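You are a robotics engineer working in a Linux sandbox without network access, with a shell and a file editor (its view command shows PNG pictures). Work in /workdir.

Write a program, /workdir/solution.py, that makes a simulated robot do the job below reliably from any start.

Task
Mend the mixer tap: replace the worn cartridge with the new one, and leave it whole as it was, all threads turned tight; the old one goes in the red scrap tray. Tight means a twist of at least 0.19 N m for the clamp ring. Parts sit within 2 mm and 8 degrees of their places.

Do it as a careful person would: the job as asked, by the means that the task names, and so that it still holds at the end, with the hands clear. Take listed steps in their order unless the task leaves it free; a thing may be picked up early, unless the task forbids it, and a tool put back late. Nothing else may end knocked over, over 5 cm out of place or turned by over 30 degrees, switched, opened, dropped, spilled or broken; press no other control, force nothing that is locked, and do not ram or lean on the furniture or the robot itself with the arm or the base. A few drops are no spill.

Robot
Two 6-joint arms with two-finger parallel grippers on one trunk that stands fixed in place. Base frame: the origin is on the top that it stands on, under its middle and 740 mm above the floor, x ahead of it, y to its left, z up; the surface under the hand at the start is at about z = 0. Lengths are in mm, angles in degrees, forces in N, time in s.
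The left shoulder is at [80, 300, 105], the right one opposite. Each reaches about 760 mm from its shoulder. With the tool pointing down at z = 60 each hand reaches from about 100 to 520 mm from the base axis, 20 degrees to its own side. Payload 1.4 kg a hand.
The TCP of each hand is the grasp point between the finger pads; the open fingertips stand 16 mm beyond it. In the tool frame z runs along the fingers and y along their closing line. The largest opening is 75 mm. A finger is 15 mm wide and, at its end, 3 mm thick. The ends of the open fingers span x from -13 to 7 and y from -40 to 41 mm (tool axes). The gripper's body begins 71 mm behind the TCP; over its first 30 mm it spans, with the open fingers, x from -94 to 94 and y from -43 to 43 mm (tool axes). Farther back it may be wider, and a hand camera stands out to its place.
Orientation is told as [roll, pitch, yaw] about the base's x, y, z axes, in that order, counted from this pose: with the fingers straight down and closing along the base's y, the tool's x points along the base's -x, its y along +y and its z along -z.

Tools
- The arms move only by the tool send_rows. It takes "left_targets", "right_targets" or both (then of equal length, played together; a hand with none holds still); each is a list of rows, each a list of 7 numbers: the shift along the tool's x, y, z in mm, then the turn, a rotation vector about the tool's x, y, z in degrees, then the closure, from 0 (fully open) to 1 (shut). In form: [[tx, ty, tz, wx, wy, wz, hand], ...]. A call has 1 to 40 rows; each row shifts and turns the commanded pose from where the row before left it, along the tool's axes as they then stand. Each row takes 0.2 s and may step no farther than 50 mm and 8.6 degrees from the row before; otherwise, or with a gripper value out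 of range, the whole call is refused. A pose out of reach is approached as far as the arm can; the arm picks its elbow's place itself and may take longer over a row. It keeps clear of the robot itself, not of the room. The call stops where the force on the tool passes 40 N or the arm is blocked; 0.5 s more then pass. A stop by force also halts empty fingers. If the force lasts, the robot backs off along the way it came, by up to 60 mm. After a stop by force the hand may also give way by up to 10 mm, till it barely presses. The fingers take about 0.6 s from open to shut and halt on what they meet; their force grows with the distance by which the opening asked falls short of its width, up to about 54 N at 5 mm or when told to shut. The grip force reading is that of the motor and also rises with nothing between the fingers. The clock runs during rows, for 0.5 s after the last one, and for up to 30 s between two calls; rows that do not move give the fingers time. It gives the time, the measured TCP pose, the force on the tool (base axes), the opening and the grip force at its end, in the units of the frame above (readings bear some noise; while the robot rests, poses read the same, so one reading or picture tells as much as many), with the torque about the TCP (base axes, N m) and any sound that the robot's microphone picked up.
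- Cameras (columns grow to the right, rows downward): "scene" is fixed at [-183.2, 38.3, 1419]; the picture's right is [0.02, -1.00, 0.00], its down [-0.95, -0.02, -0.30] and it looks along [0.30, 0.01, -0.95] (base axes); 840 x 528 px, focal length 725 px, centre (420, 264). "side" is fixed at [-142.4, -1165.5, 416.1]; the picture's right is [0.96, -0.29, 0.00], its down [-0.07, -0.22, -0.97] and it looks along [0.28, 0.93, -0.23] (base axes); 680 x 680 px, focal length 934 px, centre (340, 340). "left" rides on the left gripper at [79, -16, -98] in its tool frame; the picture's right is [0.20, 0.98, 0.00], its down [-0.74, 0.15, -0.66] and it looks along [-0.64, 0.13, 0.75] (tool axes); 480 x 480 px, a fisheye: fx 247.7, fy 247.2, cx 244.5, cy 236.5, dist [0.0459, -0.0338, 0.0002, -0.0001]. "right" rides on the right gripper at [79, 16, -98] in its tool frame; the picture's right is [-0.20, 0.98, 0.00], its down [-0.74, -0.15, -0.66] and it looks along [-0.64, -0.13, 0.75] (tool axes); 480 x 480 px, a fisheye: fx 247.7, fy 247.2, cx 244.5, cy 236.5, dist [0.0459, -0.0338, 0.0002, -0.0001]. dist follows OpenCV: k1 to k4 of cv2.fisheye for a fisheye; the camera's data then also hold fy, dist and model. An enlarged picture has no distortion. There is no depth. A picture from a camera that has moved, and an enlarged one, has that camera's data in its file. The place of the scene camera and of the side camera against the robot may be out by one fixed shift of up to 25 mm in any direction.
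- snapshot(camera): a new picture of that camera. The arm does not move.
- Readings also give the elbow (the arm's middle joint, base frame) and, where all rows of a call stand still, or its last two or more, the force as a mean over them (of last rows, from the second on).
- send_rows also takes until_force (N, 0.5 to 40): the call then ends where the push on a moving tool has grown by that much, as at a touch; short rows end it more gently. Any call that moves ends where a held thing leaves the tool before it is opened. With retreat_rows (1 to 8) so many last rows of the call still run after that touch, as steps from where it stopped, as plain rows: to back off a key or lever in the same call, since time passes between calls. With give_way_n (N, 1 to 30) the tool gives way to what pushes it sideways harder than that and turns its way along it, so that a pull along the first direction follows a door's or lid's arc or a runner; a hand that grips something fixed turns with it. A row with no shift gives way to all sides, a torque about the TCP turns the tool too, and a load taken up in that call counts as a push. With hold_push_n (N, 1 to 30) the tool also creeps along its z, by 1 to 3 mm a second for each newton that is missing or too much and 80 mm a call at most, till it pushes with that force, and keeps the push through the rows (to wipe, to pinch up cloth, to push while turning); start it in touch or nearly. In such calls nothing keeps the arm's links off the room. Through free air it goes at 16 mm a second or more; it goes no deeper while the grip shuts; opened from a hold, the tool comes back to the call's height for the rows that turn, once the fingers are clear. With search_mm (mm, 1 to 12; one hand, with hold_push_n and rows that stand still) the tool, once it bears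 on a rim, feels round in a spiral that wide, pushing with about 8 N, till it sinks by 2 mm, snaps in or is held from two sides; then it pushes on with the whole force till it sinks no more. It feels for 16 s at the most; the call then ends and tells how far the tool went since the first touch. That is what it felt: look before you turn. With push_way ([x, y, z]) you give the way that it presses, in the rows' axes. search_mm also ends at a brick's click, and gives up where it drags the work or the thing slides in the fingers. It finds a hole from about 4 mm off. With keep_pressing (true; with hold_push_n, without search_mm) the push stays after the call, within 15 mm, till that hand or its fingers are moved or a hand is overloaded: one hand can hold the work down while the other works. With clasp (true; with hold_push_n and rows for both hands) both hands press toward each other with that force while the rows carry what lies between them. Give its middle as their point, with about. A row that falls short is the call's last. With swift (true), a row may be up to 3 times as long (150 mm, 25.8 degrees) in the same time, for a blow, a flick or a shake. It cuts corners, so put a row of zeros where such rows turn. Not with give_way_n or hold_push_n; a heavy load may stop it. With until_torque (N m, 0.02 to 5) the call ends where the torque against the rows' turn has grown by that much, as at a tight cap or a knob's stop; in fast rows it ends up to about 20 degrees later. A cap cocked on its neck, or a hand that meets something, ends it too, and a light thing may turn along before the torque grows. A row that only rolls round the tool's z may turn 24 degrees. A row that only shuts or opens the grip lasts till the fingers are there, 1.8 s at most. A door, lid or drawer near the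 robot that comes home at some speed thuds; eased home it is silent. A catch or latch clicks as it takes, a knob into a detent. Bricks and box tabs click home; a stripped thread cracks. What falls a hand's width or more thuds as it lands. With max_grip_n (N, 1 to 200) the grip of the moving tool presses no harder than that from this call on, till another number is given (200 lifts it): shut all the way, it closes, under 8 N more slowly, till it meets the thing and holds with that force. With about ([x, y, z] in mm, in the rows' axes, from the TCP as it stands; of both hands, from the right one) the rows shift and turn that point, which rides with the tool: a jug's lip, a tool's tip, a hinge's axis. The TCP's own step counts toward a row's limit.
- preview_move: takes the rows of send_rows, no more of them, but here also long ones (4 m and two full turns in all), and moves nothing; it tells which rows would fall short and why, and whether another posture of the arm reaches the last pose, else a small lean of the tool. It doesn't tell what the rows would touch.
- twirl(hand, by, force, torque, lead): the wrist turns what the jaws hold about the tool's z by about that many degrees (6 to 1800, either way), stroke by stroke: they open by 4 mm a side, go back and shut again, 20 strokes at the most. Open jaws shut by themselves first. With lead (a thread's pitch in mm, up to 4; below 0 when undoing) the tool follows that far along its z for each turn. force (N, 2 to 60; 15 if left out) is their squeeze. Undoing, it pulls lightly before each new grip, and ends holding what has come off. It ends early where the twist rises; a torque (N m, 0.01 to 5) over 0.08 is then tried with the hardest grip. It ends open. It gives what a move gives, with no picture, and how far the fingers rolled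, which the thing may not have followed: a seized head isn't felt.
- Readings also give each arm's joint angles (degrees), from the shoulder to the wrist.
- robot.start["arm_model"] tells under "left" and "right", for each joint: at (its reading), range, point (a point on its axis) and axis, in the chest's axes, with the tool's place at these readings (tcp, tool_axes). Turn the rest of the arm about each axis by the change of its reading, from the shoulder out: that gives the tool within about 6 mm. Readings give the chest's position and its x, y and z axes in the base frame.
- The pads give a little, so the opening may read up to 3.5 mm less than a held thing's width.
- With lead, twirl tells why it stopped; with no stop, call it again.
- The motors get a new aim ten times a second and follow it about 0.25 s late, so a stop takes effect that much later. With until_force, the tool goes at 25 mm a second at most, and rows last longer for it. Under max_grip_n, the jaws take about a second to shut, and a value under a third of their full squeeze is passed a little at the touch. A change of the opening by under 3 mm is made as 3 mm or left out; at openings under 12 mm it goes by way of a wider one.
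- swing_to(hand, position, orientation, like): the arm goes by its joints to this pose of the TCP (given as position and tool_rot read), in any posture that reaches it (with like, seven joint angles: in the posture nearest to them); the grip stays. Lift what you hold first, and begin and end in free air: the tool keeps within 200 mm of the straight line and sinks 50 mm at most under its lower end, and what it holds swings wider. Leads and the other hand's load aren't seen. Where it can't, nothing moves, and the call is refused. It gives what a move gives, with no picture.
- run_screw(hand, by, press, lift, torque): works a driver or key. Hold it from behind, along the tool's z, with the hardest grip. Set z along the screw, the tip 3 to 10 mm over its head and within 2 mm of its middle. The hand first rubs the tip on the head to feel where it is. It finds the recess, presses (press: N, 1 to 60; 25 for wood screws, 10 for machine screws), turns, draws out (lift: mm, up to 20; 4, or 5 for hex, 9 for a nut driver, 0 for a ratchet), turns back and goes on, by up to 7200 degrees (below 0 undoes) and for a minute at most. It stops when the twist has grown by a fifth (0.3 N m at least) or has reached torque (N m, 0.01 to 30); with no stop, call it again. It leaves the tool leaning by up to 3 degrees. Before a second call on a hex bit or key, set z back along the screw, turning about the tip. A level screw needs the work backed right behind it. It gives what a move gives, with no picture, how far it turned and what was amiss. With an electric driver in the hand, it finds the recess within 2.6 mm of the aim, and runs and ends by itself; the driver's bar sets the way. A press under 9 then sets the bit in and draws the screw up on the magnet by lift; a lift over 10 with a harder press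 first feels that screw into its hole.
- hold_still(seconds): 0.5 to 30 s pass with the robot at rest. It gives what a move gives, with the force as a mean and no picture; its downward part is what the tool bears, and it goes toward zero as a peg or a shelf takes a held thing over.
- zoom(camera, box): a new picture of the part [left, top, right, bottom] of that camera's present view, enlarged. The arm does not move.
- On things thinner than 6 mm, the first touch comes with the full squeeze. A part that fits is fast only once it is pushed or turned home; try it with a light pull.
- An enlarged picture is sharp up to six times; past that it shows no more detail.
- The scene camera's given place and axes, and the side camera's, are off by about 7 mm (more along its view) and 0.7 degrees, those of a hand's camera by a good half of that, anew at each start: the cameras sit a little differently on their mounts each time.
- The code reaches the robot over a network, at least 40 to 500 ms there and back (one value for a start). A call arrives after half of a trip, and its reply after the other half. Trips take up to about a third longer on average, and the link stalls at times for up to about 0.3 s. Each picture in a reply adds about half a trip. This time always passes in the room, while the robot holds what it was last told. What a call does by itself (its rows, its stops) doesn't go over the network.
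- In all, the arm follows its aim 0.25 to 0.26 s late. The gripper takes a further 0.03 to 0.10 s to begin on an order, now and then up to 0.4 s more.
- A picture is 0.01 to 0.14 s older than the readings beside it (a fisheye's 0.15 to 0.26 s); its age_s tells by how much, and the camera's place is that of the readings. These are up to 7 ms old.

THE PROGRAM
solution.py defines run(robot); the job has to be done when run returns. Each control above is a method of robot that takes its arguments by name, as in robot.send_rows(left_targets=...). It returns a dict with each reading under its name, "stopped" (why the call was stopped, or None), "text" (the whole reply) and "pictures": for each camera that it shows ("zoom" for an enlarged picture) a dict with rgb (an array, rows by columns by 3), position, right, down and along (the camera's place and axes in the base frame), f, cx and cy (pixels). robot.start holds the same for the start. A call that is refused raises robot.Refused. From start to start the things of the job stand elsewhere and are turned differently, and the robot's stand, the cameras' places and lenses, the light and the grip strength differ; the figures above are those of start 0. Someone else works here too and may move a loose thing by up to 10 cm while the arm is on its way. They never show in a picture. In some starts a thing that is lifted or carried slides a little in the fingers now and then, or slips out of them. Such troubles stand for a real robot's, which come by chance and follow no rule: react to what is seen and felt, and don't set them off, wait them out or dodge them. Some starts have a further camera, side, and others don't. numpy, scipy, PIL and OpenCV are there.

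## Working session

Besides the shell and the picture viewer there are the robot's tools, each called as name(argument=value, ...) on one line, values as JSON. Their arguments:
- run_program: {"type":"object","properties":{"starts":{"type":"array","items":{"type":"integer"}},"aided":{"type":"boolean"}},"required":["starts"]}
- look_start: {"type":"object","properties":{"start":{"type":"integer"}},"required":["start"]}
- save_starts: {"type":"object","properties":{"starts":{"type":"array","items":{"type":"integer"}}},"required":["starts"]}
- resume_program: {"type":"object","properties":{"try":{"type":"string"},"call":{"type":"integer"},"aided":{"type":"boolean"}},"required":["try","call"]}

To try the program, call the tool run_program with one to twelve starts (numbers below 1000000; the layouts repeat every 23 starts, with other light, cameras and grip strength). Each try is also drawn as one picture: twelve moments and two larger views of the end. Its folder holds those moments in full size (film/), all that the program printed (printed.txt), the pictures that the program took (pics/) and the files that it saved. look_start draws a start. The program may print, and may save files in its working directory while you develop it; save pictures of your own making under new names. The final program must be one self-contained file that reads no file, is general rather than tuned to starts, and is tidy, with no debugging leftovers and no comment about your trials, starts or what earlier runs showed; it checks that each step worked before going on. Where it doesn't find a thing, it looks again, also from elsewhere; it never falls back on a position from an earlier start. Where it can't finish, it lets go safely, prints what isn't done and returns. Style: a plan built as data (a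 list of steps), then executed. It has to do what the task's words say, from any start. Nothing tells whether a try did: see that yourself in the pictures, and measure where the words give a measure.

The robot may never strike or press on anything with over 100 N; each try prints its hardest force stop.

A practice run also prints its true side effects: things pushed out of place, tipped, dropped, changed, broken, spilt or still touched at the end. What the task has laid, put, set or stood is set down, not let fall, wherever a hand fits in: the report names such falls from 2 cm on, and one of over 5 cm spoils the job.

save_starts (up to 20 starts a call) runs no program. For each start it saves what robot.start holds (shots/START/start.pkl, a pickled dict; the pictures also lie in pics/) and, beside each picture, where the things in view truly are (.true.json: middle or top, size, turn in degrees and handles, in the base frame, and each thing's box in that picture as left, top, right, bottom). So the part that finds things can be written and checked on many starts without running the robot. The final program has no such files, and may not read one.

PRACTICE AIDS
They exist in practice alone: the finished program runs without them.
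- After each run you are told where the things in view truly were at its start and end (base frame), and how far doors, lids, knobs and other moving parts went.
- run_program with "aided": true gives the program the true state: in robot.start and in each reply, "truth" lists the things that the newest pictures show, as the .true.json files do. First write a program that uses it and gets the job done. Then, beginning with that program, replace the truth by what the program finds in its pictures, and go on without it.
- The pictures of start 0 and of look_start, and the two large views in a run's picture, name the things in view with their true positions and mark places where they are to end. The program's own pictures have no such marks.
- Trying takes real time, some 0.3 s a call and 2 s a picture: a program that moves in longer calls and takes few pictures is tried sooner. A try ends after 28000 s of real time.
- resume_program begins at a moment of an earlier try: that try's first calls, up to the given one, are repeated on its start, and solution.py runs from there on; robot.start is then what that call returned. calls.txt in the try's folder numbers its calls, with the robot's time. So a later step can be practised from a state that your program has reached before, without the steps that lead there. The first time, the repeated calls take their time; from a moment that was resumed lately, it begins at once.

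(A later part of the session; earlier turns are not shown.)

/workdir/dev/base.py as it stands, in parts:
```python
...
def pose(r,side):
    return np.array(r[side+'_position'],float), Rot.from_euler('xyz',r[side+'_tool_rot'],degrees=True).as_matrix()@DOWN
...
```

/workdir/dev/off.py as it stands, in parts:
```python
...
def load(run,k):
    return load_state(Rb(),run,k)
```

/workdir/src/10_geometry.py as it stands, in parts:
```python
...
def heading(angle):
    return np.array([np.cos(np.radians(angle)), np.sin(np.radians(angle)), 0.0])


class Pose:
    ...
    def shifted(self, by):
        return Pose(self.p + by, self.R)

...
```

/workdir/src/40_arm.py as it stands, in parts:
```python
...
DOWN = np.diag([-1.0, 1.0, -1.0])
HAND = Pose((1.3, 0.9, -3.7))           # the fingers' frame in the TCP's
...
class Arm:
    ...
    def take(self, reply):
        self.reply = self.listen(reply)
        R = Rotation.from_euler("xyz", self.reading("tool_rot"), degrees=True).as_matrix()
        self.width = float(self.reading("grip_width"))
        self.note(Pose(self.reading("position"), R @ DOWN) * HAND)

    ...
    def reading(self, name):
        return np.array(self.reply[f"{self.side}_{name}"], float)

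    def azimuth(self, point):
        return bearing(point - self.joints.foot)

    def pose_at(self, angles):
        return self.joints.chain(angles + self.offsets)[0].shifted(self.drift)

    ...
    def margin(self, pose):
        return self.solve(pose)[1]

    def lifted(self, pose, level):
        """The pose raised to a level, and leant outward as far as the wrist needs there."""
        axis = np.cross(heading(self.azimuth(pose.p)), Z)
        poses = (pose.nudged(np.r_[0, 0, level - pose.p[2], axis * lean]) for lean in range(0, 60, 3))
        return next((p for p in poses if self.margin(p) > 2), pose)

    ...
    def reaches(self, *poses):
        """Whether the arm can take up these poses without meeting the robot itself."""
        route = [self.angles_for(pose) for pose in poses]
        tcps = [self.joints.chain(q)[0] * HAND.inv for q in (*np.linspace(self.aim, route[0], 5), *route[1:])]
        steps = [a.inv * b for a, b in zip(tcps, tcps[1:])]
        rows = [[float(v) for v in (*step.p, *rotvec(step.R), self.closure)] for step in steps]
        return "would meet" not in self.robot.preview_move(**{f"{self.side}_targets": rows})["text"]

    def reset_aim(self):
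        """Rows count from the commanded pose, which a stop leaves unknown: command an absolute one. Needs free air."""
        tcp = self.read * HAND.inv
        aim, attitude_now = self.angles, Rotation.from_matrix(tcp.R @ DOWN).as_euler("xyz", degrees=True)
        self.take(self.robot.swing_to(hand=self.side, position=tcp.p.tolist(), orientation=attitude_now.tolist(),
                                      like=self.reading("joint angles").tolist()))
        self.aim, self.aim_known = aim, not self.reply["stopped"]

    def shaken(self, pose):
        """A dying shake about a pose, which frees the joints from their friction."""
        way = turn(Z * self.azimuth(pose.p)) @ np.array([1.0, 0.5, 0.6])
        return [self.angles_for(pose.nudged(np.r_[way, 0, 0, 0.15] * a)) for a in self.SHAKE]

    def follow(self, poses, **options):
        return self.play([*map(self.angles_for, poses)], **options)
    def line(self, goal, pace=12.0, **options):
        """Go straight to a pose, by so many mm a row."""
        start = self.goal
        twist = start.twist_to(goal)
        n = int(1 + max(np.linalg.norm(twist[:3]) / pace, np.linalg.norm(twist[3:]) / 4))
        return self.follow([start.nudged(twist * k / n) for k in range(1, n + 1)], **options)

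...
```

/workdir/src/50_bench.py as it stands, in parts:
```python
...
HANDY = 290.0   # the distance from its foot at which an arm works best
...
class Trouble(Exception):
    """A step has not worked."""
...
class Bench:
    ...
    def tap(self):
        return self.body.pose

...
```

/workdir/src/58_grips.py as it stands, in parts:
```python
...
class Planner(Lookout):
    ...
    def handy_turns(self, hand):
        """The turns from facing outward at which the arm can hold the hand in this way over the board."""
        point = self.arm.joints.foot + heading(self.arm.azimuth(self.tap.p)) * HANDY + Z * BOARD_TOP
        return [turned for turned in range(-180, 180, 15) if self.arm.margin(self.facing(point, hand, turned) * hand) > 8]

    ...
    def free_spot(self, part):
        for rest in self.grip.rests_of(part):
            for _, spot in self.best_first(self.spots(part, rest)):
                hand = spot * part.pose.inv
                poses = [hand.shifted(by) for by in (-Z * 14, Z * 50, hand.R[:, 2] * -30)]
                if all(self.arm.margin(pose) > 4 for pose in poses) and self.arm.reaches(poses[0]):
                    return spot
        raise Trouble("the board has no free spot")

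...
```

```bash
cd /workdir && cat dev/hooks.py; cat dev/b.sh; cat dev/off.py; python3 - <<'E'
import sys
sys.path.insert(0,'dev')
from off import *
job=load('032_start4','6_0') if True else None
print(job.arm.reply['text'])
E
```

```text
import os, pickle, time, copy, traceback
OUT=open('log.txt','w'); FITS=open('fits.pkl','wb'); NFIT=[0]; T0=time.time()
np.set_printoptions(precision=1,suppress=True,linewidth=200)
def say(*a): print(*a,file=OUT,flush=True)
def truth(r): return {t['name']:t for t in r['truth']}
def show(a,tag=''):
    r=a.reply; say(tag,'| t',r['clock'],a.tool.p,'F',a.reading('wrist_force'),'T',r[a.side+'_wrist_torque'],'w',a.width,a.reading('grasp_force'),(r['stopped'] or '')[:260], *[l for l in r['text'].split('\n') if not l.startswith(('left_','right_','chest','clock','stopped')) and 'allow a turn' not in l])
def log_fit(tag,views,fit,before,after):
    NFIT[0]+=1; say('  #%d'%NFIT[0],tag,'%.2f'%fit.share,'n',fit.points,'moved',before.twist_to(after))
    o=fit.outlines[-1]; im=o.view.rgb[:,:,::-1].copy()
    if len(o.at):
        for u,d in zip(o.at,o.offsets(3)): cv2.circle(im,tuple(int(x) for x in np.round(u*8)),8,(0,255,0) if abs(d)<max(1,.22*o.scale) else (0,0,255),-1,cv2.LINE_AA,3)
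    cv2.putText(im,'%s %.2f'%(tag,fit.share),(4,im.shape[0]-8),0,.6,(255,0,255),2)
    cv2.imwrite('fit%03d.jpg'%NFIT[0],im,[1,80])

class Counted:
    def __init__(s,robot,start=None): s._r=robot; s.n=0; s.start=start or robot.start; s.Refused=robot.Refused; s.seen={}
    def __getattr__(s,k):
        f=getattr(s._r,k)
        def g(**kw):
            r=f(**kw); s.n+=1
            if k in('snapshot','zoom'):
                for t in r.get('truth',()):
                    if 'centre' in t and t['name'] in ('mixer tap body','new cartridge','worn cartridge','dome cover','tap lever','clamp ring','red scrap tray'):
                        v=np.r_[t['centre'],t['yaw'],t.get('tilt',0)]
                        if t['name'] not in s.seen or np.abs(v-s.seen[t['name']])[[0,1,2,4]].max()>3 : s.seen[t['name']]=v; say('      TRUE',s.n,t['name'],v)
            elif r.get('stopped') or 'heard' in r['text']: say('      call',s.n,k,r.get('stopped'),[l for l in r['text'].split('\n') if 'heard' in l])
            return r
        return g
def things(job): return dict(job.parts,body=job.body,tray=job.tray,board=job.board)
def save_state(job,k):
    P=lambda p: None if p is None else (p.p,p.R)
    d=dict(n=job.robot.n,k=k,side=job.arm.side,shift=job.overhead.shift,things={n:(p.place,P(p.pose)) for n,p in things(job).items()},
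      arms={s:((a.offsets,a.sag),a.drift,a.aim,a.aim_known,P(a.mount),a.closure,{k:v for k,v in a.reply.items() if k not in('pictures','truth')}) for s,a in job.arms.items()},
      grip=(P(job.grip.hand),job.grip.width,job.grip.gape,job.grip.attitudes),blocked=job.blocked,before=job.before is not None)
    pickle.dump(d,open('state%s.pkl'%k,'wb'))
    if k==0: pickle.dump(job.robot.start,open('start.pkl','wb'))
    if job.before is not None and not os.path.exists('before.pkl'): pickle.dump(job.before.rgb,open('before.pkl','wb'))
def load_state(robot,path,k):
    d=pickle.load(open(f'/workdir/runs/{path}/state{k}.pkl','rb')); st=pickle.load(open(f'/workdir/runs/{path}/start.pkl','rb')); pickle.dump(st,open('start.pkl','wb'))
    job=Job(Counted(robot,st)); job.robot.n=d['n']; P=lambda p: None if p is None else Pose(*p)
    job.arm=job.arms[d['side']]; job.overhead.shift=d['shift']
    for n,(pl,p) in d['things'].items(): t=things(job)[n]; t.place=pl; t.pose=P(p)
    for s,(o,dr,aim,kn,m,c,r) in d['arms'].items(): a=job.arms[s]; a.drift,a.aim,a.aim_known,a.mount,a.closure=dr,aim,kn,P(m),c; a.offsets,a.sag=o; a.take(r)
    if 'grip' in d:
        g=d['grip']; job.grip=Grip(P(g[0]),g[1],*((22.,() if g[2] is None else (g[2],)) if len(g)==3 else g[2:])); job.blocked=[b for b in d['blocked'] if len(b)==8]
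        if d['before']: job.before=View({**st['pictures']['scene'],'rgb':pickle.load(open(f'/workdir/runs/{path}/before.pkl','rb'))},job.overhead.shift)
    elif k==3: job.before=job.overhead.snapshot()
    return job
STEP=[0,0]
def dev_start(robot):
    if not RESUME: return Job(Counted(robot)),0
    job=load_state(robot,*RESUME); say('resumed',RESUME)
    if '_' in str(RESUME[1]): job.attempt(Job.recover)
    return job,int(str(RESUME[1]).split('_')[0])
def dev_step(job,k,what):
    STEP[:]=k,0; save_state(job,k); say('==',k,what,'call',job.robot.n,'real %.0f cpu %.0f'%(time.time()-T0,time.process_time()))
def dev_trouble(job,e):
    tag='%d_%d'%tuple(STEP); STEP[1]+=1
    STEP[1]<3 and print('TROUBLE',tag,e[:60]); say('TROUBLE',tag,e[:200],'call',job.robot.n); show(job.arm,'trouble'); save_state(job,tag)
# usage: b.sh runner.py ["('run',k)"]
cd /workdir; { cat src/*.py dev/hooks.py; echo "RESUME=${2:-None}"; [ -z "$1" ] || cat "$1"; } > solution.py; python3 -m py_compile solution.py
import glob,sys,os
os.chdir('/tmp')
exec(''.join(open(f).read() for f in sorted(glob.glob('/workdir/src/*.py')))+open('/workdir/dev/hooks.py').read())
say=print
class Rb:
    Refused=Exception; start=None
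    def preview_move(s,**k): return {'text':''}
def load(run,k):
    return load_state(Rb(),run,k)
clock: 468.7
left_position: [397.0, 295.8, 112.7]
left_tool_rot: [-0.3, 0.9, 0.1]
left_wrist_force: [-0.1, 0.5, 0.3]
left_wrist_torque: [0.0, 0.03, 0.02]
left_grip_width: 75.0
left_grasp_force: 0.2
left_joint angles: [0.5, 25.3, 0.0, 76.5, 79.1, 89.7, 0.6]
left_elbow: [193.0, 299.1, 344.0]
right_position: [240.3, -218.2, 52.4]
right_tool_rot: [0.9, -21.2, 23.2]
right_wrist_force: [1.5, 1.8, -0.9]
right_wrist_torque: [-0.02, 0.05, 0.03]
right_grip_width: 42.6
right_grasp_force: 53.9
right_joint angles: [23.7, -25.8, 0.0, 141.1, 43.5, 89.2, 0.5]
right_elbow: [-27.0, -338.0, 342.9]
right hand out of reach, approached as far as the arm can: row 22 (row 22: the arm would meet the robot's body; short by 4.0 mm and 0.0 degrees)
right joints allow a turn about the tool's z of: [130.0, 0.0]
chest position: [-0.1, 0.1, 105.2]
chest axes: [[1.0, 0.0, 0.0], [0.0, 1.0, 0.0], [0.0, 0.0, 1.0]]
```

```bash
cd /workdir && sed -n 176,230p runs/032_start4/log.txt | cut -c1-300 | uniq | head -40; ls runs/032_start4 | grep -v fit | head -40
```

```text
TROUBLE 6_0 it found no way there; nothing moved call 207
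trouble | t 468.7 [ 238.6 -221.4   50.3] F [ 1.5  1.8 -0.9] T [-0.02, 0.05, 0.03] w 42.6 53.9  right hand out of reach, approached as far as the arm can: row 22 (row 22: the arm would meet the robot's body; short by 4.0 mm and 0.0 degrees)
TROUBLE 6_1 it found no way there; nothing moved call 207
trouble | t 468.7 [ 238.6 -221.4   50.3] F [ 1.5  1.8 -0.9] T [-0.02, 0.05, 0.03] w 42.6 53.9  right hand out of reach, approached as far as the arm can: row 22 (row 22: the arm would meet the robot's body; short by 4.0 mm and 0.0 degrees)
TROUBLE 6_2 it found no way there; nothing moved call 207
trouble | t 468.7 [ 238.6 -221.4   50.3] F [ 1.5  1.8 -0.9] T [-0.02, 0.05, 0.03] w 42.6 53.9  right hand out of reach, approached as far as the arm can: row 22 (row 22: the arm would meet the robot's body; short by 4.0 mm and 0.0 degrees)
TROUBLE 6_3 it found no way there; nothing moved call 207
trouble | t 468.7 [ 238.6 -221.4   50.3] F [ 1.5  1.8 -0.9] T [-0.02, 0.05, 0.03] w 42.6 53.9  right hand out of reach, approached as far as the arm can: row 22 (row 22: the arm would meet the robot's body; short by 4.0 mm and 0.0 degrees)
TROUBLE 6_4 it found no way there; nothing moved call 207
trouble | t 468.7 [ 238.6 -221.4   50.3] F [ 1.5  1.8 -0.9] T [-0.02, 0.05, 0.03] w 42.6 53.9  right hand out of reach, approached as far as the arm can: row 22 (row 22: the arm would meet the robot's body; short by 4.0 mm and 0.0 degrees)
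TROUBLE 6_5 it found no way there; nothing moved call 207
trouble | t 468.7 [ 238.6 -221.4   50.3] F [ 1.5  1.8 -0.9] T [-0.02, 0.05, 0.03] w 42.6 53.9  right hand out of reach, approached as far as the arm can: row 22 (row 22: the arm would meet the robot's body; short by 4.0 mm and 0.0 degrees)
TROUBLE 6_6 it found no way there; nothing moved call 207
trouble | t 468.7 [ 238.6 -221.4   50.3] F [ 1.5  1.8 -0.9] T [-0.02, 0.05, 0.03] w 42.6 53.9  right hand out of reach, approached as far as the arm can: row 22 (row 22: the arm would meet the robot's body; short by 4.0 mm and 0.0 degrees)
TROUBLE 6_7 it found no way there; nothing moved call 207
trouble | t 468.7 [ 238.6 -221.4   50.3] F [ 1.5  1.8 -0.9] T [-0.02, 0.05, 0.03] w 42.6 53.9  right hand out of reach, approached as far as the arm can: row 22 (row 22: the arm would meet the robot's body; short by 4.0 mm and 0.0 degrees)
TROUBLE 6_8 it found no way there; nothing moved call 207
trouble | t 468.7 [ 238.6 -221.4   50.3] F [ 1.5  1.8 -0.9] T [-0.02, 0.05, 0.03] w 42.6 53.9  right hand out of reach, approached as far as the arm can: row 22 (row 22: the arm would meet the robot's body; short by 4.0 mm and 0.0 degrees)
TROUBLE 6_9 it found no way there; nothing moved call 207
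trouble | t 468.7 [ 238.6 -221.4   50.3] F [ 1.5  1.8 -0.9] T [-0.02, 0.05, 0.03] w 42.6 53.9  right hand out of reach, approached as far as the arm can: row 22 (row 22: the arm would meet the robot's body; short by 4.0 mm and 0.0 degrees)
TROUBLE 6_10 it found no way there; nothing moved call 207
trouble | t 468.7 [ 238.6 -221.4   50.3] F [ 1.5  1.8 -0.9] T [-0.02, 0.05, 0.03] w 42.6 53.9  right hand out of reach, approached as far as the arm can: row 22 (row 22: the arm would meet the robot's body; short by 4.0 mm and 0.0 degrees)
TROUBLE 6_11 it found no way there; nothing moved call 207
trouble | t 468.7 [ 238.6 -221.4   50.3] F [ 1.5  1.8 -0.9] T [-0.02, 0.05, 0.03] w 42.6 53.9  right hand out of reach, approached as far as the arm can: row 22 (row 22: the arm would meet the robot's body; short by 4.0 mm and 0.0 degrees)
TROUBLE 6_12 it found no way there; nothing moved call 207
trouble | t 468.7 [ 238.6 -221.4   50.3] F [ 1.5  1.8 -0.9] T [-0.02, 0.05, 0.03] w 42.6 53.9  right hand out of reach, approached as far as the arm can: row 22 (row 22: the arm would meet the robot's body; short by 4.0 mm and 0.0 degrees)
TROUBLE 6_13 it found no way there; nothing moved call 207
trouble | t 468.7 [ 238.6 -221.4   50.3] F [ 1.5  1.8 -0.9] T [-0.02, 0.05, 0.03] w 42.6 53.9  right hand out of reach, approached as far as the arm can: row 22 (row 22: the arm would meet the robot's body; short by 4.0 mm and 0.0 degrees)
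TROUBLE 6_14 it found no way there; nothing moved call 209
trouble | t 468.7 [ 238.6 -221.4   50.3] F [ 1.5  1.8 -0.9] T [-0.02, 0.05, 0.03] w 42.6 53.9  right hand out of reach, approached as far as the arm can: row 22 (row 22: the arm would meet the robot's body; short by 4.0 mm and 0.0 degrees)
TROUBLE 6_15 it found no way there; nothing moved call 209
trouble | t 468.7 [ 238.6 -221.4   50.3] F [ 1.5  1.8 -0.9] T [-0.02, 0.05, 0.03] w 42.6 53.9  right hand out of reach, approached as far as the arm can: row 22 (row 22: the arm would meet the robot's body; short by 4.0 mm and 0.0 degrees)
TROUBLE 6_16 it found no way there; nothing moved call 209
trouble | t 468.7 [ 238.6 -221.4   50.3] F [ 1.5  1.8 -0.9] T [-0.02, 0.05, 0.03] w 42.6 53.9  right hand out of reach, approached as far as the arm can: row 22 (row 22: the arm would meet the robot's body; short by 4.0 mm and 0.0 degrees)
TROUBLE 6_17 it found no way there; nothing moved call 209
trouble | t 468.7 [ 238.6 -221.4   50.3] F [ 1.5  1.8 -0.9] T [-0.02, 0.05, 0.03] w 42.6 53.9  right hand out of reach, approached as far as the arm can: row 22 (row 22: the arm would meet the robot's body; short by 4.0 mm and 0.0 degrees)
TROUBLE 6_18 it found no way there; nothing moved call 209
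trouble | t 468.7 [ 238.6 -221.4   50.3] F [ 1.5  1.8 -0.9] T [-0.02, 0.05, 0.03] w 42.6 53.9  right hand out of reach, approached as far as the arm can: row 22 (row 22: the arm would meet the robot's body; short by 4.0 mm and 0.0 degrees)
TROUBLE 6_19 it found no way there; nothing moved call 209
trouble | t 468.7 [ 238.6 -221.4   50.3] F [ 1.5  1.8 -0.9] T [-0.02, 0.05, 0.03] w 42.6 53.9  right hand out of reach, approached as far as the arm can: row 22 (row 22: the arm would meet the robot's body; short by 4.0 mm and 0.0 degrees)
before.pkl
calls.txt
film
film.png
log.txt
pics
printed.txt
solution.py
start.pkl
state0.pkl
state1.pkl
state2.pkl
state3.pkl
state4.pkl
state5.pkl
state6.pkl
state6_0.pkl
state6_1.pkl
state6_10.pkl
state6_11.pkl
state6_12.pkl
state6_13.pkl
state6_14.pkl
state6_15.pkl
state6_16.pkl
state6_17.pkl
state6_18.pkl
state6_19.pkl
state6_2.pkl
state6_20.pkl
state6_21.pkl
state6_22.pkl
state6_23.pkl
state6_24.pkl
state6_25.pkl
state6_26.pkl
state6_27.pkl
state6_28.pkl
state6_29.pkl
state6_3.pkl
```

```bash
cd /workdir && python3 - <<'E'
import re
p='src/40_arm.py'; s=open(p).read()
old=s[s.index('    def reset_aim(self):'):s.index('    def shaken(self, pose):')]
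new='''    def reset_aim(self):
        """Rows count from the commanded pose, which a stop leaves unknown: command an absolute one. Needs free air."""
        for _ in range(3):
            tcp, self.aim = self.read * HAND.inv, self.angles
            orientation = Rotation.from_matrix(tcp.R @ DOWN).as_euler("xyz", degrees=True)
            try:
                self.take(self.robot.swing_to(hand=self.side, position=tcp.p.tolist(), orientation=orientation.tolist(),
                                              like=self.reading("joint angles").tolist()))
                self.aim_known = not self.reply["stopped"]
                return
            except self.robot.Refused:   # the hand is too near the robot itself
                self.line(self.tool.shifted(12 * (self.outward(self.tool.p) + Z)), pace=4, until_force=10)

'''
s=s.replace(old,new)
s=s.replace('''    def pose_at(self, angles):''','''    def outward(self, point):
        return heading(self.azimuth(point))

    def pose_at(self, angles):''')
s=s.replace("np.cross(heading(self.azimuth(pose.p)), Z)","np.cross(self.outward(pose.p), Z)")
open(p,'w').write(s)
p='src/58_grips.py'; s=open(p).read()
old=s[s.index("                poses = [hand.shifted(by) for by in (-Z * 14"):s.index('        raise Trouble("the board has no free spot")')]
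new='''                poses = [hand.shifted(by) for by in (Z * 50, -Z * 14, hand.R[:, 2] * -30)]
                nearer = [pose.shifted(-12 * self.arm.outward(pose.p)) for pose in poses]
                if all(self.arm.margin(pose) > 4 for pose in poses) and self.arm.reaches(*nearer):
                    return spot
'''
s=s.replace(old,new)
s=s.replace("self.arm.joints.foot + heading(self.arm.azimuth(self.tap.p)) * HANDY","self.arm.joints.foot + self.arm.outward(self.tap.p) * HANDY")
open(p,'w').write(s)
E
python3 - <<'E'
import json
d=json.load(open('/workdir/shots/0/pics/000_scene.true.json'))
for t in (d if isinstance(d,list) else d.get('things',d)): print(t)
E
cat src/25_parts.py | sed -n 1,143p
```

```text
{'name': 'mixer tap body', 'centre': [343.0, -104.0, 58.0], 'size': [150.0, 179.0, 100.0], 'yaw': -99.0, 'tilt': 0, 'foot_top_z': [8.0, 108.0], 'box': [443, 181, 523, 262]}
{'name': 'new cartridge', 'centre': [141.0, -197.0, 30.0], 'size': [29.0, 29.0, 60.0], 'yaw': 145.0, 'tilt': 0, 'foot_top_z': [0.0, 60.0], 'box': [522, 315, 538, 333]}
{'name': 'dome cover', 'centre': [370.0, -108.0, 113.0], 'size': [51.0, 51.0, 33.0], 'yaw': -99.0, 'tilt': 0, 'foot_top_z': [96.0, 129.0], 'box': [473, 183, 501, 213]}
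{'name': 'tap lever', 'centre': [343.0, -104.0, 146.0], 'size': [30.0, 85.0, 31.0], 'yaw': -99.0, 'tilt': 0, 'foot_top_z': [130.0, 161.0], 'box': [480, 183, 497, 224]}
{'name': 'scrap', 'top': [331.0, -265.0, 12.0], 'size': [104.0, 84.0], 'yaw': 91.0}
{'name': 'red scrap tray', 'centre': [331.0, -265.0, 22.0], 'size': [110.0, 90.0, 28.0], 'yaw': 91.0, 'tilt': 0, 'foot_top_z': [8.0, 36.0], 'box': [532, 210, 588, 255]}
{'name': 'mixer tap board', 'centre': [330.0, -120.0, 12.0], 'size': [560.0, 300.0, 23.0], 'yaw': -90.0, 'tilt': 0, 'foot_top_z': [0.0, 23.0], 'box': [351, 168, 629, 308]}
{'name': 'mixer tap leaflet', 'centre': [639.0, 257.0, 133.0], 'size': [420.0, 193.0, 265.0], 'yaw': -90.0, 'tilt': 0, 'foot_top_z': [0.0, 265.0], 'box': [185, 5, 410, 141]}
{'name': 'green t-shirt', 'centre': [361.0, -602.0, 32.0], 'corners': [[405.0, -503.0, 2.0], [261.0, -673.0, 4.0], [310.0, -703.0, 4.0], [478.0, -555.0, 8.0]], 'top_z': 111.0, 'own_corners': [[365.0, -681.0, 1.0], [357.0, -609.0, 1.0], [459.0, -553.0, 1.0], [284.0, -657.0, 1.0]], 'lies_open': 0.2, 'neck': [383.0, -518.0, 5.0], 'box': [670, 170, 773, 270]}
# ---------------------------------------------------------------- the parts (mm; z up from each part's foot)
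# The tap's x runs along its spout, the lever's along its blade, a cartridge's along the slot in its foot.

def dot(y):
    return Lathe([(2.95, -0.01), (2.95, 0)], plain=[(2.95, -0.01)], at=Pose((0, y, 24.2)))


BOARD_TOP, PLATE_TOP, TRAY_FLOOR = 8.0, 24.3, 4.0
BODY = [Box((123.8, 150, 24.3), raised(12.15), 4.5, creases=False),
        Lathe([(28, 24.3), (28, 26.5), (25.5, 29), (25.6, 86.7), (25.35, 88.3), (18.07, 88.31), (18.07, 99.15), (17.25, 100)],
              inner=[(0, 78), (16.1, 78.01), (16.1, 100)], plain=[(0, 78), (16.1, 78.01), (18.07, 88.31)]),
        rod((20, 0, 51.8), (85, 0, 63.5), 10.1),
        Box((26.8, 3.7, 8), raised(78), 0.3, creases=False)]
SPOUT_TIP = Box((36, 23, 42), Pose((100, 0, 55)), 10)
CARTRIDGE = [Lathe([(14.15, 0), (14.5, 4.7), (14.53, 33.05), (13.5, 34.1), (10.05, 34.11), (10.05, 42.1), (9, 43.1)],
                   lines=[(14.53, 6.9), (14.53, 9.95), (14.53, 24), (14.53, 30)]),
             Box((9.08, 9.08, 20), raised(50.1), 1.2)]
RING = [Lathe([(21.77, 0), (21.77, 25.3), (21.4, 25.8)], inner=[(18.3, 0), (18.3, 21.8), (11.04, 21.81), (11.04, 25.8)],
              plain=[(18.3, 21.8), (11.04, 21.81)])]
DOME = [Lathe([(25.5, 0), (25.5, 30), (22.5, 33)], inner=[(23, 0), (23, 30), (12, 30.01), (12, 33)], plain=[(23, 30)])]
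LEVER = [Lathe([(15, 0), (15, 21.5), (12.5, 24.15)]),
         Box((60, 14, 5), Pose((39.6, 0, 23.5), turn(Y * -8)), 1.0, creases=False), dot(5), dot(-5)]
FINGER = [(-71, -50, 5.5, 1.8, 35), (-30, -48.1, 5.3, 1.8, 15.7), (-10.1, -31, 5.1, 0.95, 7.6), (16.6, -8.1, 5.1, -0.15, 2.7)]
TRAY = [Box((110, 90, 28), raised(14), 2.0, creases=False)]
BOARD = [Box((300, 560, BOARD_TOP), raised(BOARD_TOP / 2), 0.5, creases=False)]
RED, BLUE = 0, 2
SPOUT = 2   # its place among the body's shapes
ANY_WAY = tuple(range(0, 360, 15))


def fingers(width):
    return [Finger(FINGER, side, width) for side in (1, -1)]


def all_round(pose, step=8.0, span=360):
    return [raised(0, yaw) * pose for yaw in np.arange(0, span, step)]


@dataclass(eq=False)
class Thing:
    name: str
    shapes: list
    radius: float
    height: float
    rests: list          # the upright poses in which it can stand on a level top
    place: str = "lost"  # "tap", "hand", "table" or "lost"
    pose: Pose = None    # in the frame of its place; of a lost thing, where it was last
    tint: tuple = None   # a colour channel, and whether the thing is strongly of that colour


@dataclass
class Clasp:
    """A way to hold a fallen part: where, across which directions, how wide, and between which leans of the part."""
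    point: np.ndarray
    across: list
    width: float
    leans: tuple = (0, 180)
    rights: bool = False   # whether the part can be turned toward upright by it

    def lines(self, pose):
        """The most nearly level directions across which it can close on a part at a pose."""
        lines = np.r_[self.across, np.negative(self.across)] @ pose.R.T
        slopes = np.abs(lines[:, 2])
        return lines[(slopes < min(0.4 if self.rights else 0.65, slopes.min() + 0.1)) & (self.leans[0] <= pose.lean <= self.leans[1])]


@dataclass(eq=False)
class Part(Thing):
    seat: float = 0.0    # height of its foot in the whole tap
    mouth: float = 0.0   # height of its foot where it first meets a close fit
    entry: float = 0.0   # height of its foot where it is clear of the rest of the tap
    pinch: float = 0.0   # where the fingers hold it, above its foot
    width: float = 0.0   # its width there
    facings: tuple = (0,)    # its own bearings along which the fingers may point
    spins: tuple = ANY_WAY   # turns that leave it as it was
    blade: float = 0.0   # how far it stands out along its x
    stands: float = 12.0     # the most that it may lean and still be gripped as if upright
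    snaps: bool = False  # whether it goes home with a snap
    tips: tuple = ()     # (roll, pitch) of the ways in which it can lie when it has fallen
    clasps: tuple = ()

    def balls(self):
        """Balls (x, y, z, radius) that cover it."""
        stack = [(0, 0, z, self.radius) for z in np.linspace(12, self.height - 12, 3)]
        return np.array(stack + [(x, 0, self.height, 9) for x in np.arange(20, self.blade, 15)])

    def resting(self, R):
        """The pose with this attitude in which it touches the level z = 0, with its middle over the origin."""
        points = np.concatenate([p for p, _ in Placed(self.shapes, Pose(R=R)).edges(1e4 * (X + Y / 3), 2)])
        return Pose((*-R[:2, 2] * self.height / 2, -points[:, 2].min()), R)

    def underside(self, pose):
        return pose.p[2] - self.resting(pose.R).p[2]

    def lyings(self):
        """Every pose in which it can rest on a level top."""
        tipped = [self.resting(turn(Y * pitch) @ turn(X * roll)) for roll, pitch in self.tips]
        return self.rests + [p for pose in tipped for p in all_round(pose, 12, 360 if self.blade or pose.lean < 170 else 1)]

    def leanings(self):
        """Poses in which it may be caught on or between other things."""
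        tips = [(0, pitch) for pitch in range(15, 180, 15)]
        if self.blade:
            tips = [(roll, pitch) for roll in range(0, 360, 24) for pitch in range(-40, 41, 20)]
        tipped = [self.resting(turn(Y * pitch) @ turn(X * roll)).shifted(Z * 7) for roll, pitch in tips]
        return [p for pose in tipped for p in all_round(pose, 15)]


def round_clasps(length, waist, *others):
    """By the waist and by other sections, each given as (height, width), and from end to end."""
    across = [heading(a) for a in range(0, 180, 10)]
    sections = [Clasp(Z * height, across, width, rights=(height, width) == waist) for height, width in (waist, *others)]
    return sections + [Clasp(Z * length / 2, [Z], length)]


def lever_clasps():
    blade, face = np.array([33, 0, 22.6]), turn(Y * -8) @ Z
    return [Clasp(Z * 13, [heading(a) for a in (72, 90, 108)], 30, (0, 50), rights=True),
            Clasp(blade, [Y], 14, (0, 50)), Clasp(blade + (17, 0, 2.4), [Y], 14, (0, 50)),
            Clasp(blade, [face], 5, (50, 130), rights=True), Clasp(Z * 12, [Z], 24, (50, 130)),
            Clasp(Z * 8, [X], 30, (130, 180), rights=True), Clasp(Z * 8, [heading(a) for a in range(0, 180, 20)], 30, (130, 180))]


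def tap_parts():
    cartridge = dict(shapes=CARTRIDGE, radius=15, height=60, rests=[Pose()], seat=78, mouth=100, entry=100, pinch=55,
                     width=9, facings=(0, 90, 180, 270), spins=(0, 180), tips=[(90, 0)],
                     clasps=round_clasps(60, (22, 29), (8, 29), (53, 10.5)))
    tube = dict(rests=[Pose()], entry=138, pinch=14, tips=[(90, 0), (180, 0)])
    parts = {
        "worn": Part("worn cartridge", **cartridge, tint=(BLUE, False)),
        "ring": Part("clamp ring", RING, 22, 26, **tube, seat=90.3, mouth=100, width=43.5,
                     clasps=round_clasps(26, (13, 43.5))),
        "dome": Part("dome cover", DOME, 26, 33, **tube, seat=88.3, mouth=116, width=51, snaps=True,
                     clasps=round_clasps(33, (16, 51))),
        "lever": Part("lever", LEVER, 15, 26, all_round(Pose()), seat=122, mouth=138, entry=138, pinch=12.5, width=30,
                      facings=(162, 171, 180, 189, 198), spins=(0,), blade=70, stands=35, snaps=True,
                      tips=[(90, 6.6), (-90, 6.6), (180, -4.2), (0, 24.7)], clasps=lever_clasps()),
    }
    for part in parts.values():
        part.place, part.pose = "tap", raised(part.seat)
    return {**parts, "new": Part("new cartridge", **cartridge, tint=(BLUE, True))}
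```

```bash
cd /workdir && grep -l "new cartridge.* \(8[0-9]\|9[0-9]\)\.\]" runs/0[23]*/log.txt; grep -n "hunt new\|hunt worn" runs/02[6-9]*/log.txt runs/03*/log.txt | grep "lean 9" | head
```

```text
runs/026_start11/log.txt
runs/026_start3/log.txt
runs/026_start5/log.txt
runs/026_start7/log.txt
runs/026_start11/log.txt:192:  #65 hunt new cartridge merit 0.43 lean 90 0.43 n 312 moved [ 0.7 -5.3  8.6  0.7  8.2 -5.7]
runs/026_start11/log.txt:193:  #66 hunt new cartridge merit 0.42 lean 90 0.38 n 139 moved [-0.9  2.2 -0.9 -0.   0.7  0.9]
runs/026_start11/log.txt:197:  #67 hunt new cartridge merit 0.41 lean 90 0.40 n 371 moved [-0.8 -4.   4.2 -3.1  2.8 -6.1]
runs/026_start11/log.txt:201:  #69 hunt new cartridge merit 0.53 lean 90 0.33 n 28 moved [ 0.3  2.1 -1.5  0.7 -6.9 -0.8]
runs/026_start11/log.txt:202:  #70 hunt new cartridge merit 0.53 lean 90 0.00 n 0 moved [ 0.1  0.5 -0.3  0.3 -0.2  0.8]
runs/026_start11/log.txt:204:  #72 hunt new cartridge merit 0.51 lean 90 0.41 n 24 moved [-2.1 -1.1  0.1  4.6  4.3 -4.1]
runs/026_start11/log.txt:205:  #73 hunt new cartridge merit 0.48 lean 90 0.14 n 30 moved [-0.6  0.8  0.1 -1.3  6.7 -1.3]
runs/026_start11/log.txt:207:  #75 hunt new cartridge merit 0.45 lean 90 0.38 n 138 moved [-0.6  0.1  0.7  0.5 -0.1  1.6]
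runs/026_start11/log.txt:211:  #76 hunt new cartridge merit 0.46 lean 90 0.36 n 143 moved [-0.9  1.3 -4.3  5.6 -4.3  1.5]
runs/026_start11/log.txt:215:  #79 hunt new cartridge merit 0.40 lean 90 0.25 n 484 moved [  6.8   7.9 -10.1  -4.8   6.3   5.8]
```

```bash
cd /workdir && python3 - <<'E'
import glob,re,os,cv2,numpy as np
items=[]
for lg in sorted(glob.glob('runs/0[23]*/log.txt')):
    d=os.path.dirname(lg); yaw=None; last=None; hand=None
    L=open(lg).read().split('\n')
    for i,l in enumerate(L):
        m=re.search(r'TRUE \d+ new cartridge \[(.*)\]',l)
        if m: v=[float(x) for x in m.group(1).split()]
        m=re.search(r'#(\d+) new cartridge on table (\S+)',l)
        if m and 'v' in dir() and v[4]<3 and float(m.group(2))>.8:
            items.append((d,int(m.group(1)),v))
seen={}
for d,n,v in items: seen[d]=(n,v)
ims=[]
for d,(n,v) in seen.items():
    foot=np.array([60,-300 if v[1]<0 or '_start5' not in d else 300])
    az=np.degrees(np.arctan2(v[1]-foot[1],v[0]-foot[0]))
    rel=(az+180-v[3])%360
    ims.append((rel,d,n))
ims.sort()
print([(round(r),d[5:],n) for r,d,n in ims])
out=[]
for r,d,n in ims[:24]:
    im=cv2.imread(f'{d}/fit{n:03d}.jpg'); im=cv2.resize(im,(300,300)); cv2.putText(im,'%d'%r,(4,20),0,.7,(0,255,255),2); out.append(im)
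while len(out)%6: out.append(np.zeros_like(out[0]))
cv2.imwrite('v/keys.jpg',np.vstack([np.hstack(out[i:i+6]) for i in range(0,len(out),6)]))
E
```

```text
[(10, '025_start1', 76), (10, '029_start1', 72), (10, '032_start1', 72), (32, '025_start13', 69), (42, '032_start7', 65), (78, '032_start6', 70), (84, '026_start3', 80), (84, '029_start3', 82), (87, '020_start0', 72), (87, '021_start0', 3), (87, '022_start0', 3), (87, '023_start0', 3), (87, '026_start0', 89), (87, '029_start0', 75), (87, '032_start0', 76), (91, '026_start7', 115), (91, '026_start5', 179), (133, '025_start11', 71), (133, '026_start11', 63), (173, '025_start5', 70), (179, '025_start19', 76), (179, '026_start14', 68), (214, '029_start16', 77), (216, '029_start19', 79), (262, '029_start14', 64), (305, '032_start20', 73), (316, '025_start2', 65)]
```

View /workdir/v/keys.jpg

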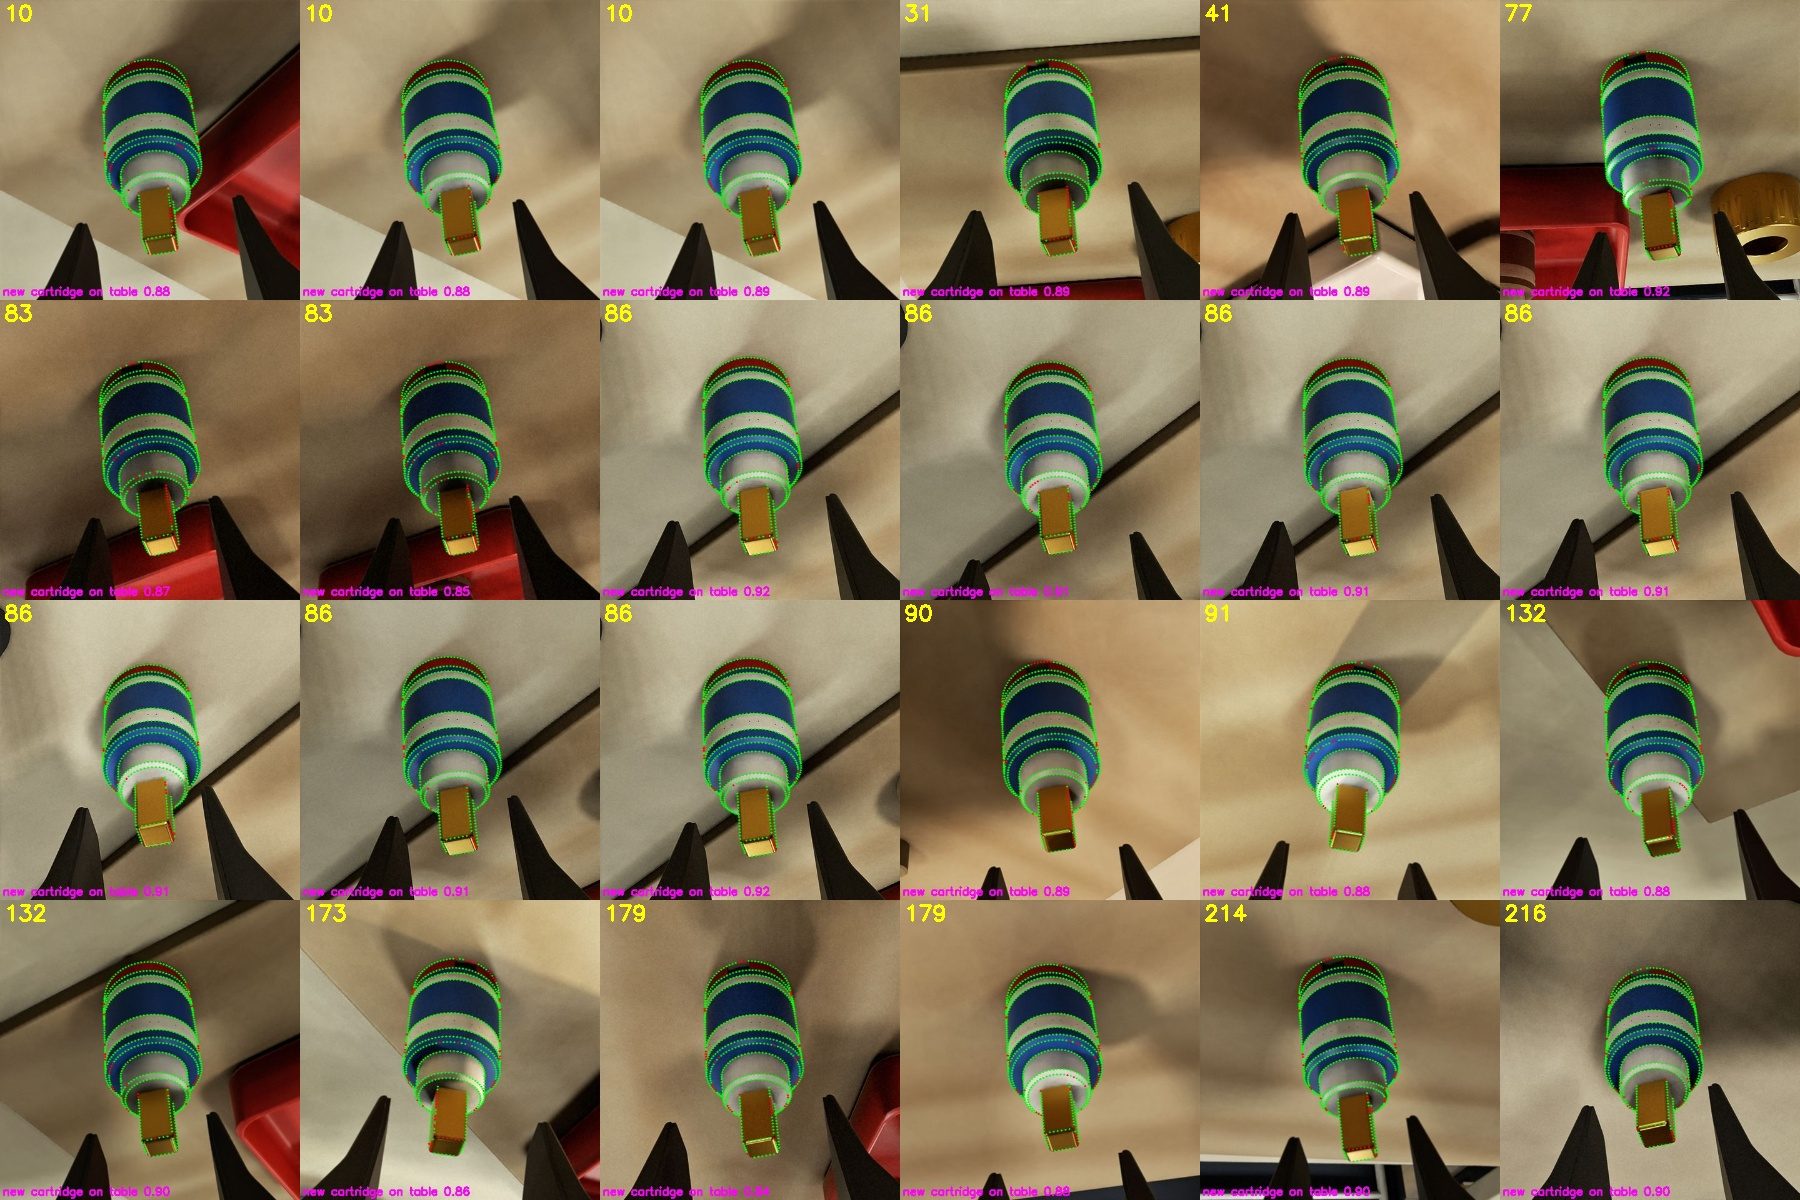

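```bash
cd /workdir && python3 - <<'E'
import glob,re,os,numpy as np
for lg in sorted(glob.glob('runs/0[23]*/log.txt')):
    d=os.path.dirname(lg); v=off=None; res=None
    for l in open(lg):
        m=re.search(r'TRUE \d+ new cartridge \[(.*)\]',l)
        if m: v=[float(x) for x in m.group(1).split()]
        m=re.search(r'grip new cartridge.* off (\S+)',l)
        if m: off=float(m.group(1))
        m=re.match(r'slot (\S+) (\S+) (\S+)',l)
        if m and v and off is not None and v[2]<45 and v[4]<3:
            foot=np.array([60,300 if d.endswith('_start5') else -300]); az=np.degrees(np.arctan2(v[1]-foot[1],v[0]-foot[0]))
            res=(round((az+off+180-v[3])%360), round(float(m.group(2))), round(float(m.group(3))))
        if l.startswith('gripped') and res: print(d[5:],res,'NOTCH' if res[1]<.6*res[2] else ''); res=None; off=None
E
```

```text
020_start0 (6, 94, 100) 
021_start0 (7, 86, 90) 
022_start0 (6, 90, 95) 
023_start0 (360, 93, 99) 
025_start1 (4, 67, 67) 
025_start11 (84, 8, 77) NOTCH
025_start13 (85, 7, 96) NOTCH
025_start19 (185, 49, 57) 
025_start19 (89, 7, 72) NOTCH
025_start2 (4, 66, 69) 
025_start5 (87, 3, 78) NOTCH
026_start0 (7, 94, 101) 
026_start11 (176, 72, 82) 
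026_start14 (265, 9, 99) NOTCH
026_start14 (264, 7, 98) NOTCH
026_start14 (174, 57, 61) 
026_start3 (77, 2, 69) NOTCH
026_start5 (187, 70, 70) 
026_start5 (95, 12, 131) NOTCH
026_start7 (6, 108, 114) 
026_start7 (88, 11, 69) NOTCH
029_start0 (6, 84, 89) 
029_start1 (3, 73, 74) 
029_start14 (175, 72, 70) 
029_start16 (270, 4, 75) NOTCH
029_start19 (263, 9, 77) NOTCH
029_start3 (90, 2, 69) NOTCH
032_start0 (7, 94, 97) 
032_start1 (3, 74, 74) 
032_start20 (266, 2, 64) NOTCH
032_start6 (86, 2, 82) NOTCH
032_start7 (98, 11, 79) NOTCH
```

```bash
cd /workdir && grep -n "def outward" -A2 src/40_arm.py && grep -n "nearer" src/58_grips.py && cat src/10_geometry.py src/20_shapes.py
```

```text
94:    def outward(self, point):
95-        return heading(self.azimuth(point))
96-
8:    """(merit, attitude) in which to set down a fallen part, held across a line, so that it ends nearer to upright."""
133:                nearer = [pose.shifted(-12 * self.arm.outward(pose.p)) for pose in poses]
134:                if all(self.arm.margin(pose) > 4 for pose in poses) and self.arm.reaches(*nearer):
from dataclasses import dataclass
from functools import cached_property

import cv2
import numpy as np
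from scipy.optimize import least_squares
from scipy.spatial.transform import Rotation

# ---------------------------------------------------------------- poses

X, Y, Z = np.eye(3)


def unit(v):
    return v / (np.linalg.norm(v, axis=-1, keepdims=True) + 1e-12)


def turn(rotvec):
    return Rotation.from_rotvec(rotvec, degrees=True).as_matrix()


def rotvec(matrix):
    return Rotation.from_matrix(matrix).as_rotvec(degrees=True)


def swivel(a, b):
    """The least turn that takes one direction to another."""
    axis = np.cross(a, b)
    return turn(unit(axis) * np.degrees(np.arctan2(np.linalg.norm(axis), a @ b)))


def wrap(angle, period=360.0):
    return (angle + period / 2) % period - period / 2


def bearing(v):
    return float(np.degrees(np.arctan2(v[1], v[0])))


def heading(angle):
    return np.array([np.cos(np.radians(angle)), np.sin(np.radians(angle)), 0.0])


class Pose:
    """A rigid placement: p in mm and R as a matrix."""

    def __init__(self, p=(0, 0, 0), R=None):
        self.p = np.array(p, float)
        self.R = np.eye(3) if R is None else np.array(R, float)

    def __mul__(self, other):
        return Pose(self.R @ other.p + self.p, self.R @ other.R)

    def __call__(self, points):
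        return np.asarray(points, float) @ self.R.T + self.p

    @property
    def inv(self):
        return Pose(-self.R.T @ self.p, self.R.T)

    @property
    def yaw(self):
        return bearing(self.R[:, 0])

    @property
    def lean(self):
        return float(np.degrees(np.arccos(np.clip(self.R[2, 2], -1, 1))))

    def shifted(self, by):
        return Pose(self.p + by, self.R)

    def nudged(self, twist):
        return Pose(self.p + twist[:3], turn(twist[3:]) @ self.R)

    def twist_to(self, other):
        return np.r_[other.p - self.p, rotvec(other.R @ self.R.T)]


def upright(p, yaw=0.0):
    return Pose(p, turn(Z * yaw))


def raised(z, yaw=0.0):
    return upright(Z * z, yaw)


# ---------------------------------------------------------------- shapes and their outlines

def stroke(a, b, pitch):
    """Points and tangents along a straight edge."""
    n = max(2, int(np.linalg.norm(b - a) / pitch))
    return a + np.outer((np.arange(n) + 0.5) / n, b - a), np.tile(unit(b - a), (n, 1))


class Solid:
    """A shape placed by at, within the box from low to high of its own frame."""
    SAMPLES = np.linspace(0.02, 0.98, 14) ** 1.5

    def __init__(self, at, low, high):
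        self.at, self.back, self.low, self.high = at, at.inv, np.array(low, float), np.array(high, float)

    def hides(self, points, eye, margin):
        """Which points it hides from the eye, when grown by a margin."""
        points = self.back(points)
        way = unit(self.back(eye) - points) + 1e-9
        ends = np.array([self.low - margin - points, self.high + margin - points]) / way
        enter, leave = np.maximum(ends.min(axis=0).max(axis=1), 0.6), ends.max(axis=0).min(axis=1)
        met = leave > enter
        if met.any():
            steps = enter[met, None] + (leave - enter)[met, None] * self.SAMPLES
            met[met] = self.holds(points[met, None] + way[met, None] * steps[..., None], margin).any(axis=1)
        return met


class Lathe(Solid):
    """A turned solid: outer and inner are (radius, height) profiles from the bottom up."""

    def __init__(self, outer, inner=(), lines=(), plain=(), at=Pose()):
        self.outer, self.inner = np.array(outer, float), np.array(inner, float)
        self.circles = [c for c in (*outer, *inner, *lines) if c not in plain]
        r = self.outer[:, 0].max()
        super().__init__(at, (-r, -r, outer[0][1]), (r, r, outer[-1][1]))

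    def edges(self, eye, pitch):
        eye, found = self.back(eye), []
        for r, z in self.circles:
            n = max(20, int(2 * np.pi * r / pitch))
            a = np.arange(n) * 2 * np.pi / n
            found.append((np.c_[r * np.cos(a), r * np.sin(a), np.full(n, z)], np.c_[-np.sin(a), np.cos(a), 0 * a]))
        for (r0, z0), (r1, z1) in zip(self.outer, self.outer[1:]):
            if z1 - z0 < 1.5:
                continue
            c = (r0 + (r1 - r0) / (z1 - z0) * (eye[2] - z0)) / (np.hypot(eye[0], eye[1]) + 1e-9)
            for side in (-1, 1) if abs(c) < 1 else ():
                out = heading(bearing(eye) + side * np.degrees(np.arccos(c)))
                found.append(stroke(out * r0 + Z * z0, out * r1 + Z * z1, pitch))
        return [(self.at(p), t @ self.at.R.T) for p, t in found]

    def holds(self, points, margin):
        r, z = np.hypot(points[..., 0], points[..., 1]), points[..., 2]
        inside = r < np.interp(z, self.outer[:, 1], self.outer[:, 0]) + margin
        if len(self.inner):
            inside &= r > np.interp(z, self.inner[:, 1], self.inner[:, 0]) - margin
        return inside


class Box(Solid):
    """A box with rounded edges; creases tells whether edges inside its outline show."""

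    def __init__(self, size, at, rounding, creases=True):
        self.half, self.rounding, self.creases = np.array(size) / 2, rounding, creases
        super().__init__(at, -self.half, self.half)

    def edges(self, eye, pitch):
        eye, core, found = self.back(eye), self.half - self.rounding, []
        for along, u, v in ((X, Y, Z), (Y, Z, X), (Z, X, Y)):
            for n1, n2 in ((u, v), (u, -v), (-u, v), (-u, -v)):
                mid = (n1 + n2) * core
                a, b = (eye - mid) @ n1, (eye - mid) @ n2
                if a * b < 0:
                    out = unit(n1 * abs(b) + n2 * abs(a))
                elif a > 0 and self.creases:
                    out = unit(n1 + n2)
                else:
                    continue
                mid = mid + out * self.rounding
                found.append(stroke(mid - along * core, mid + along * core, pitch))
        return [(self.at(p), t @ self.at.R.T) for p, t in found]

    def holds(self, points, margin):
        beyond = np.abs(points) - (self.half - self.rounding)
        return np.linalg.norm(np.maximum(beyond, 0), axis=-1) < self.rounding + margin


class Finger(Solid):
    """A gripper finger in the tool frame; sections are (z, far x, near x, inner y, outer y) from root to tip."""

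    def __init__(self, sections, side, width):
        self.sections, self.side, self.pad = np.array(sections, float), side, width / 2
        z, far, near, face, back = self.sections.T
        ys = sorted(side * (self.pad + y) for y in (face.min(), back.max()))
        super().__init__(Pose(), (far.min(), ys[0], z.min()), (near.max(), ys[1], z.max()))

    def edges(self, eye, pitch):
        z, far, near, face, back = self.sections[1:].T
        inner = np.c_[far, self.side * (self.pad + face), z]
        outer = np.c_[near, self.side * (self.pad + back), z]
        corners = [*inner, np.r_[near[-1], inner[-1, 1:]], *outer[::-1]]
        return [stroke(a, b, pitch) for a, b in zip(corners, corners[1:])]

    def holds(self, points, margin):
        x, y, z = points[..., 0], points[..., 1] * self.side - self.pad, points[..., 2]
        far, near, face, back = (np.interp(z, self.sections[:, 0], self.sections[:, k]) for k in (1, 2, 3, 4))
        return (x > far - margin) & (x < near + margin) & (y > face - margin) & (y < back + margin) & (margin > 0)


def rod(a, b, radius):
    a, b = np.array(a, float), np.array(b, float)
    length, way = np.linalg.norm(b - a), unit(b - a)
    ends = [(radius, 0), (radius, length)]
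    return Lathe(ends, plain=ends, at=Pose(a, np.c_[np.cross(Y, way), Y, way]))


class Placed:
    """Shapes set at a pose."""

    def __init__(self, shapes, at):
        self.shapes, self.at, self.back = shapes, at, at.inv

    def edges(self, eye, pitch):
        eye = self.back(eye)
        return [(self.at(p), t @ self.at.R.T) for s in self.shapes for p, t in s.edges(eye, pitch)]

    def hides(self, points, eye, margin):
        points, eye = self.back(points), self.back(eye)
        return np.any([shape.hides(points, eye, margin) for shape in self.shapes], axis=0)
```

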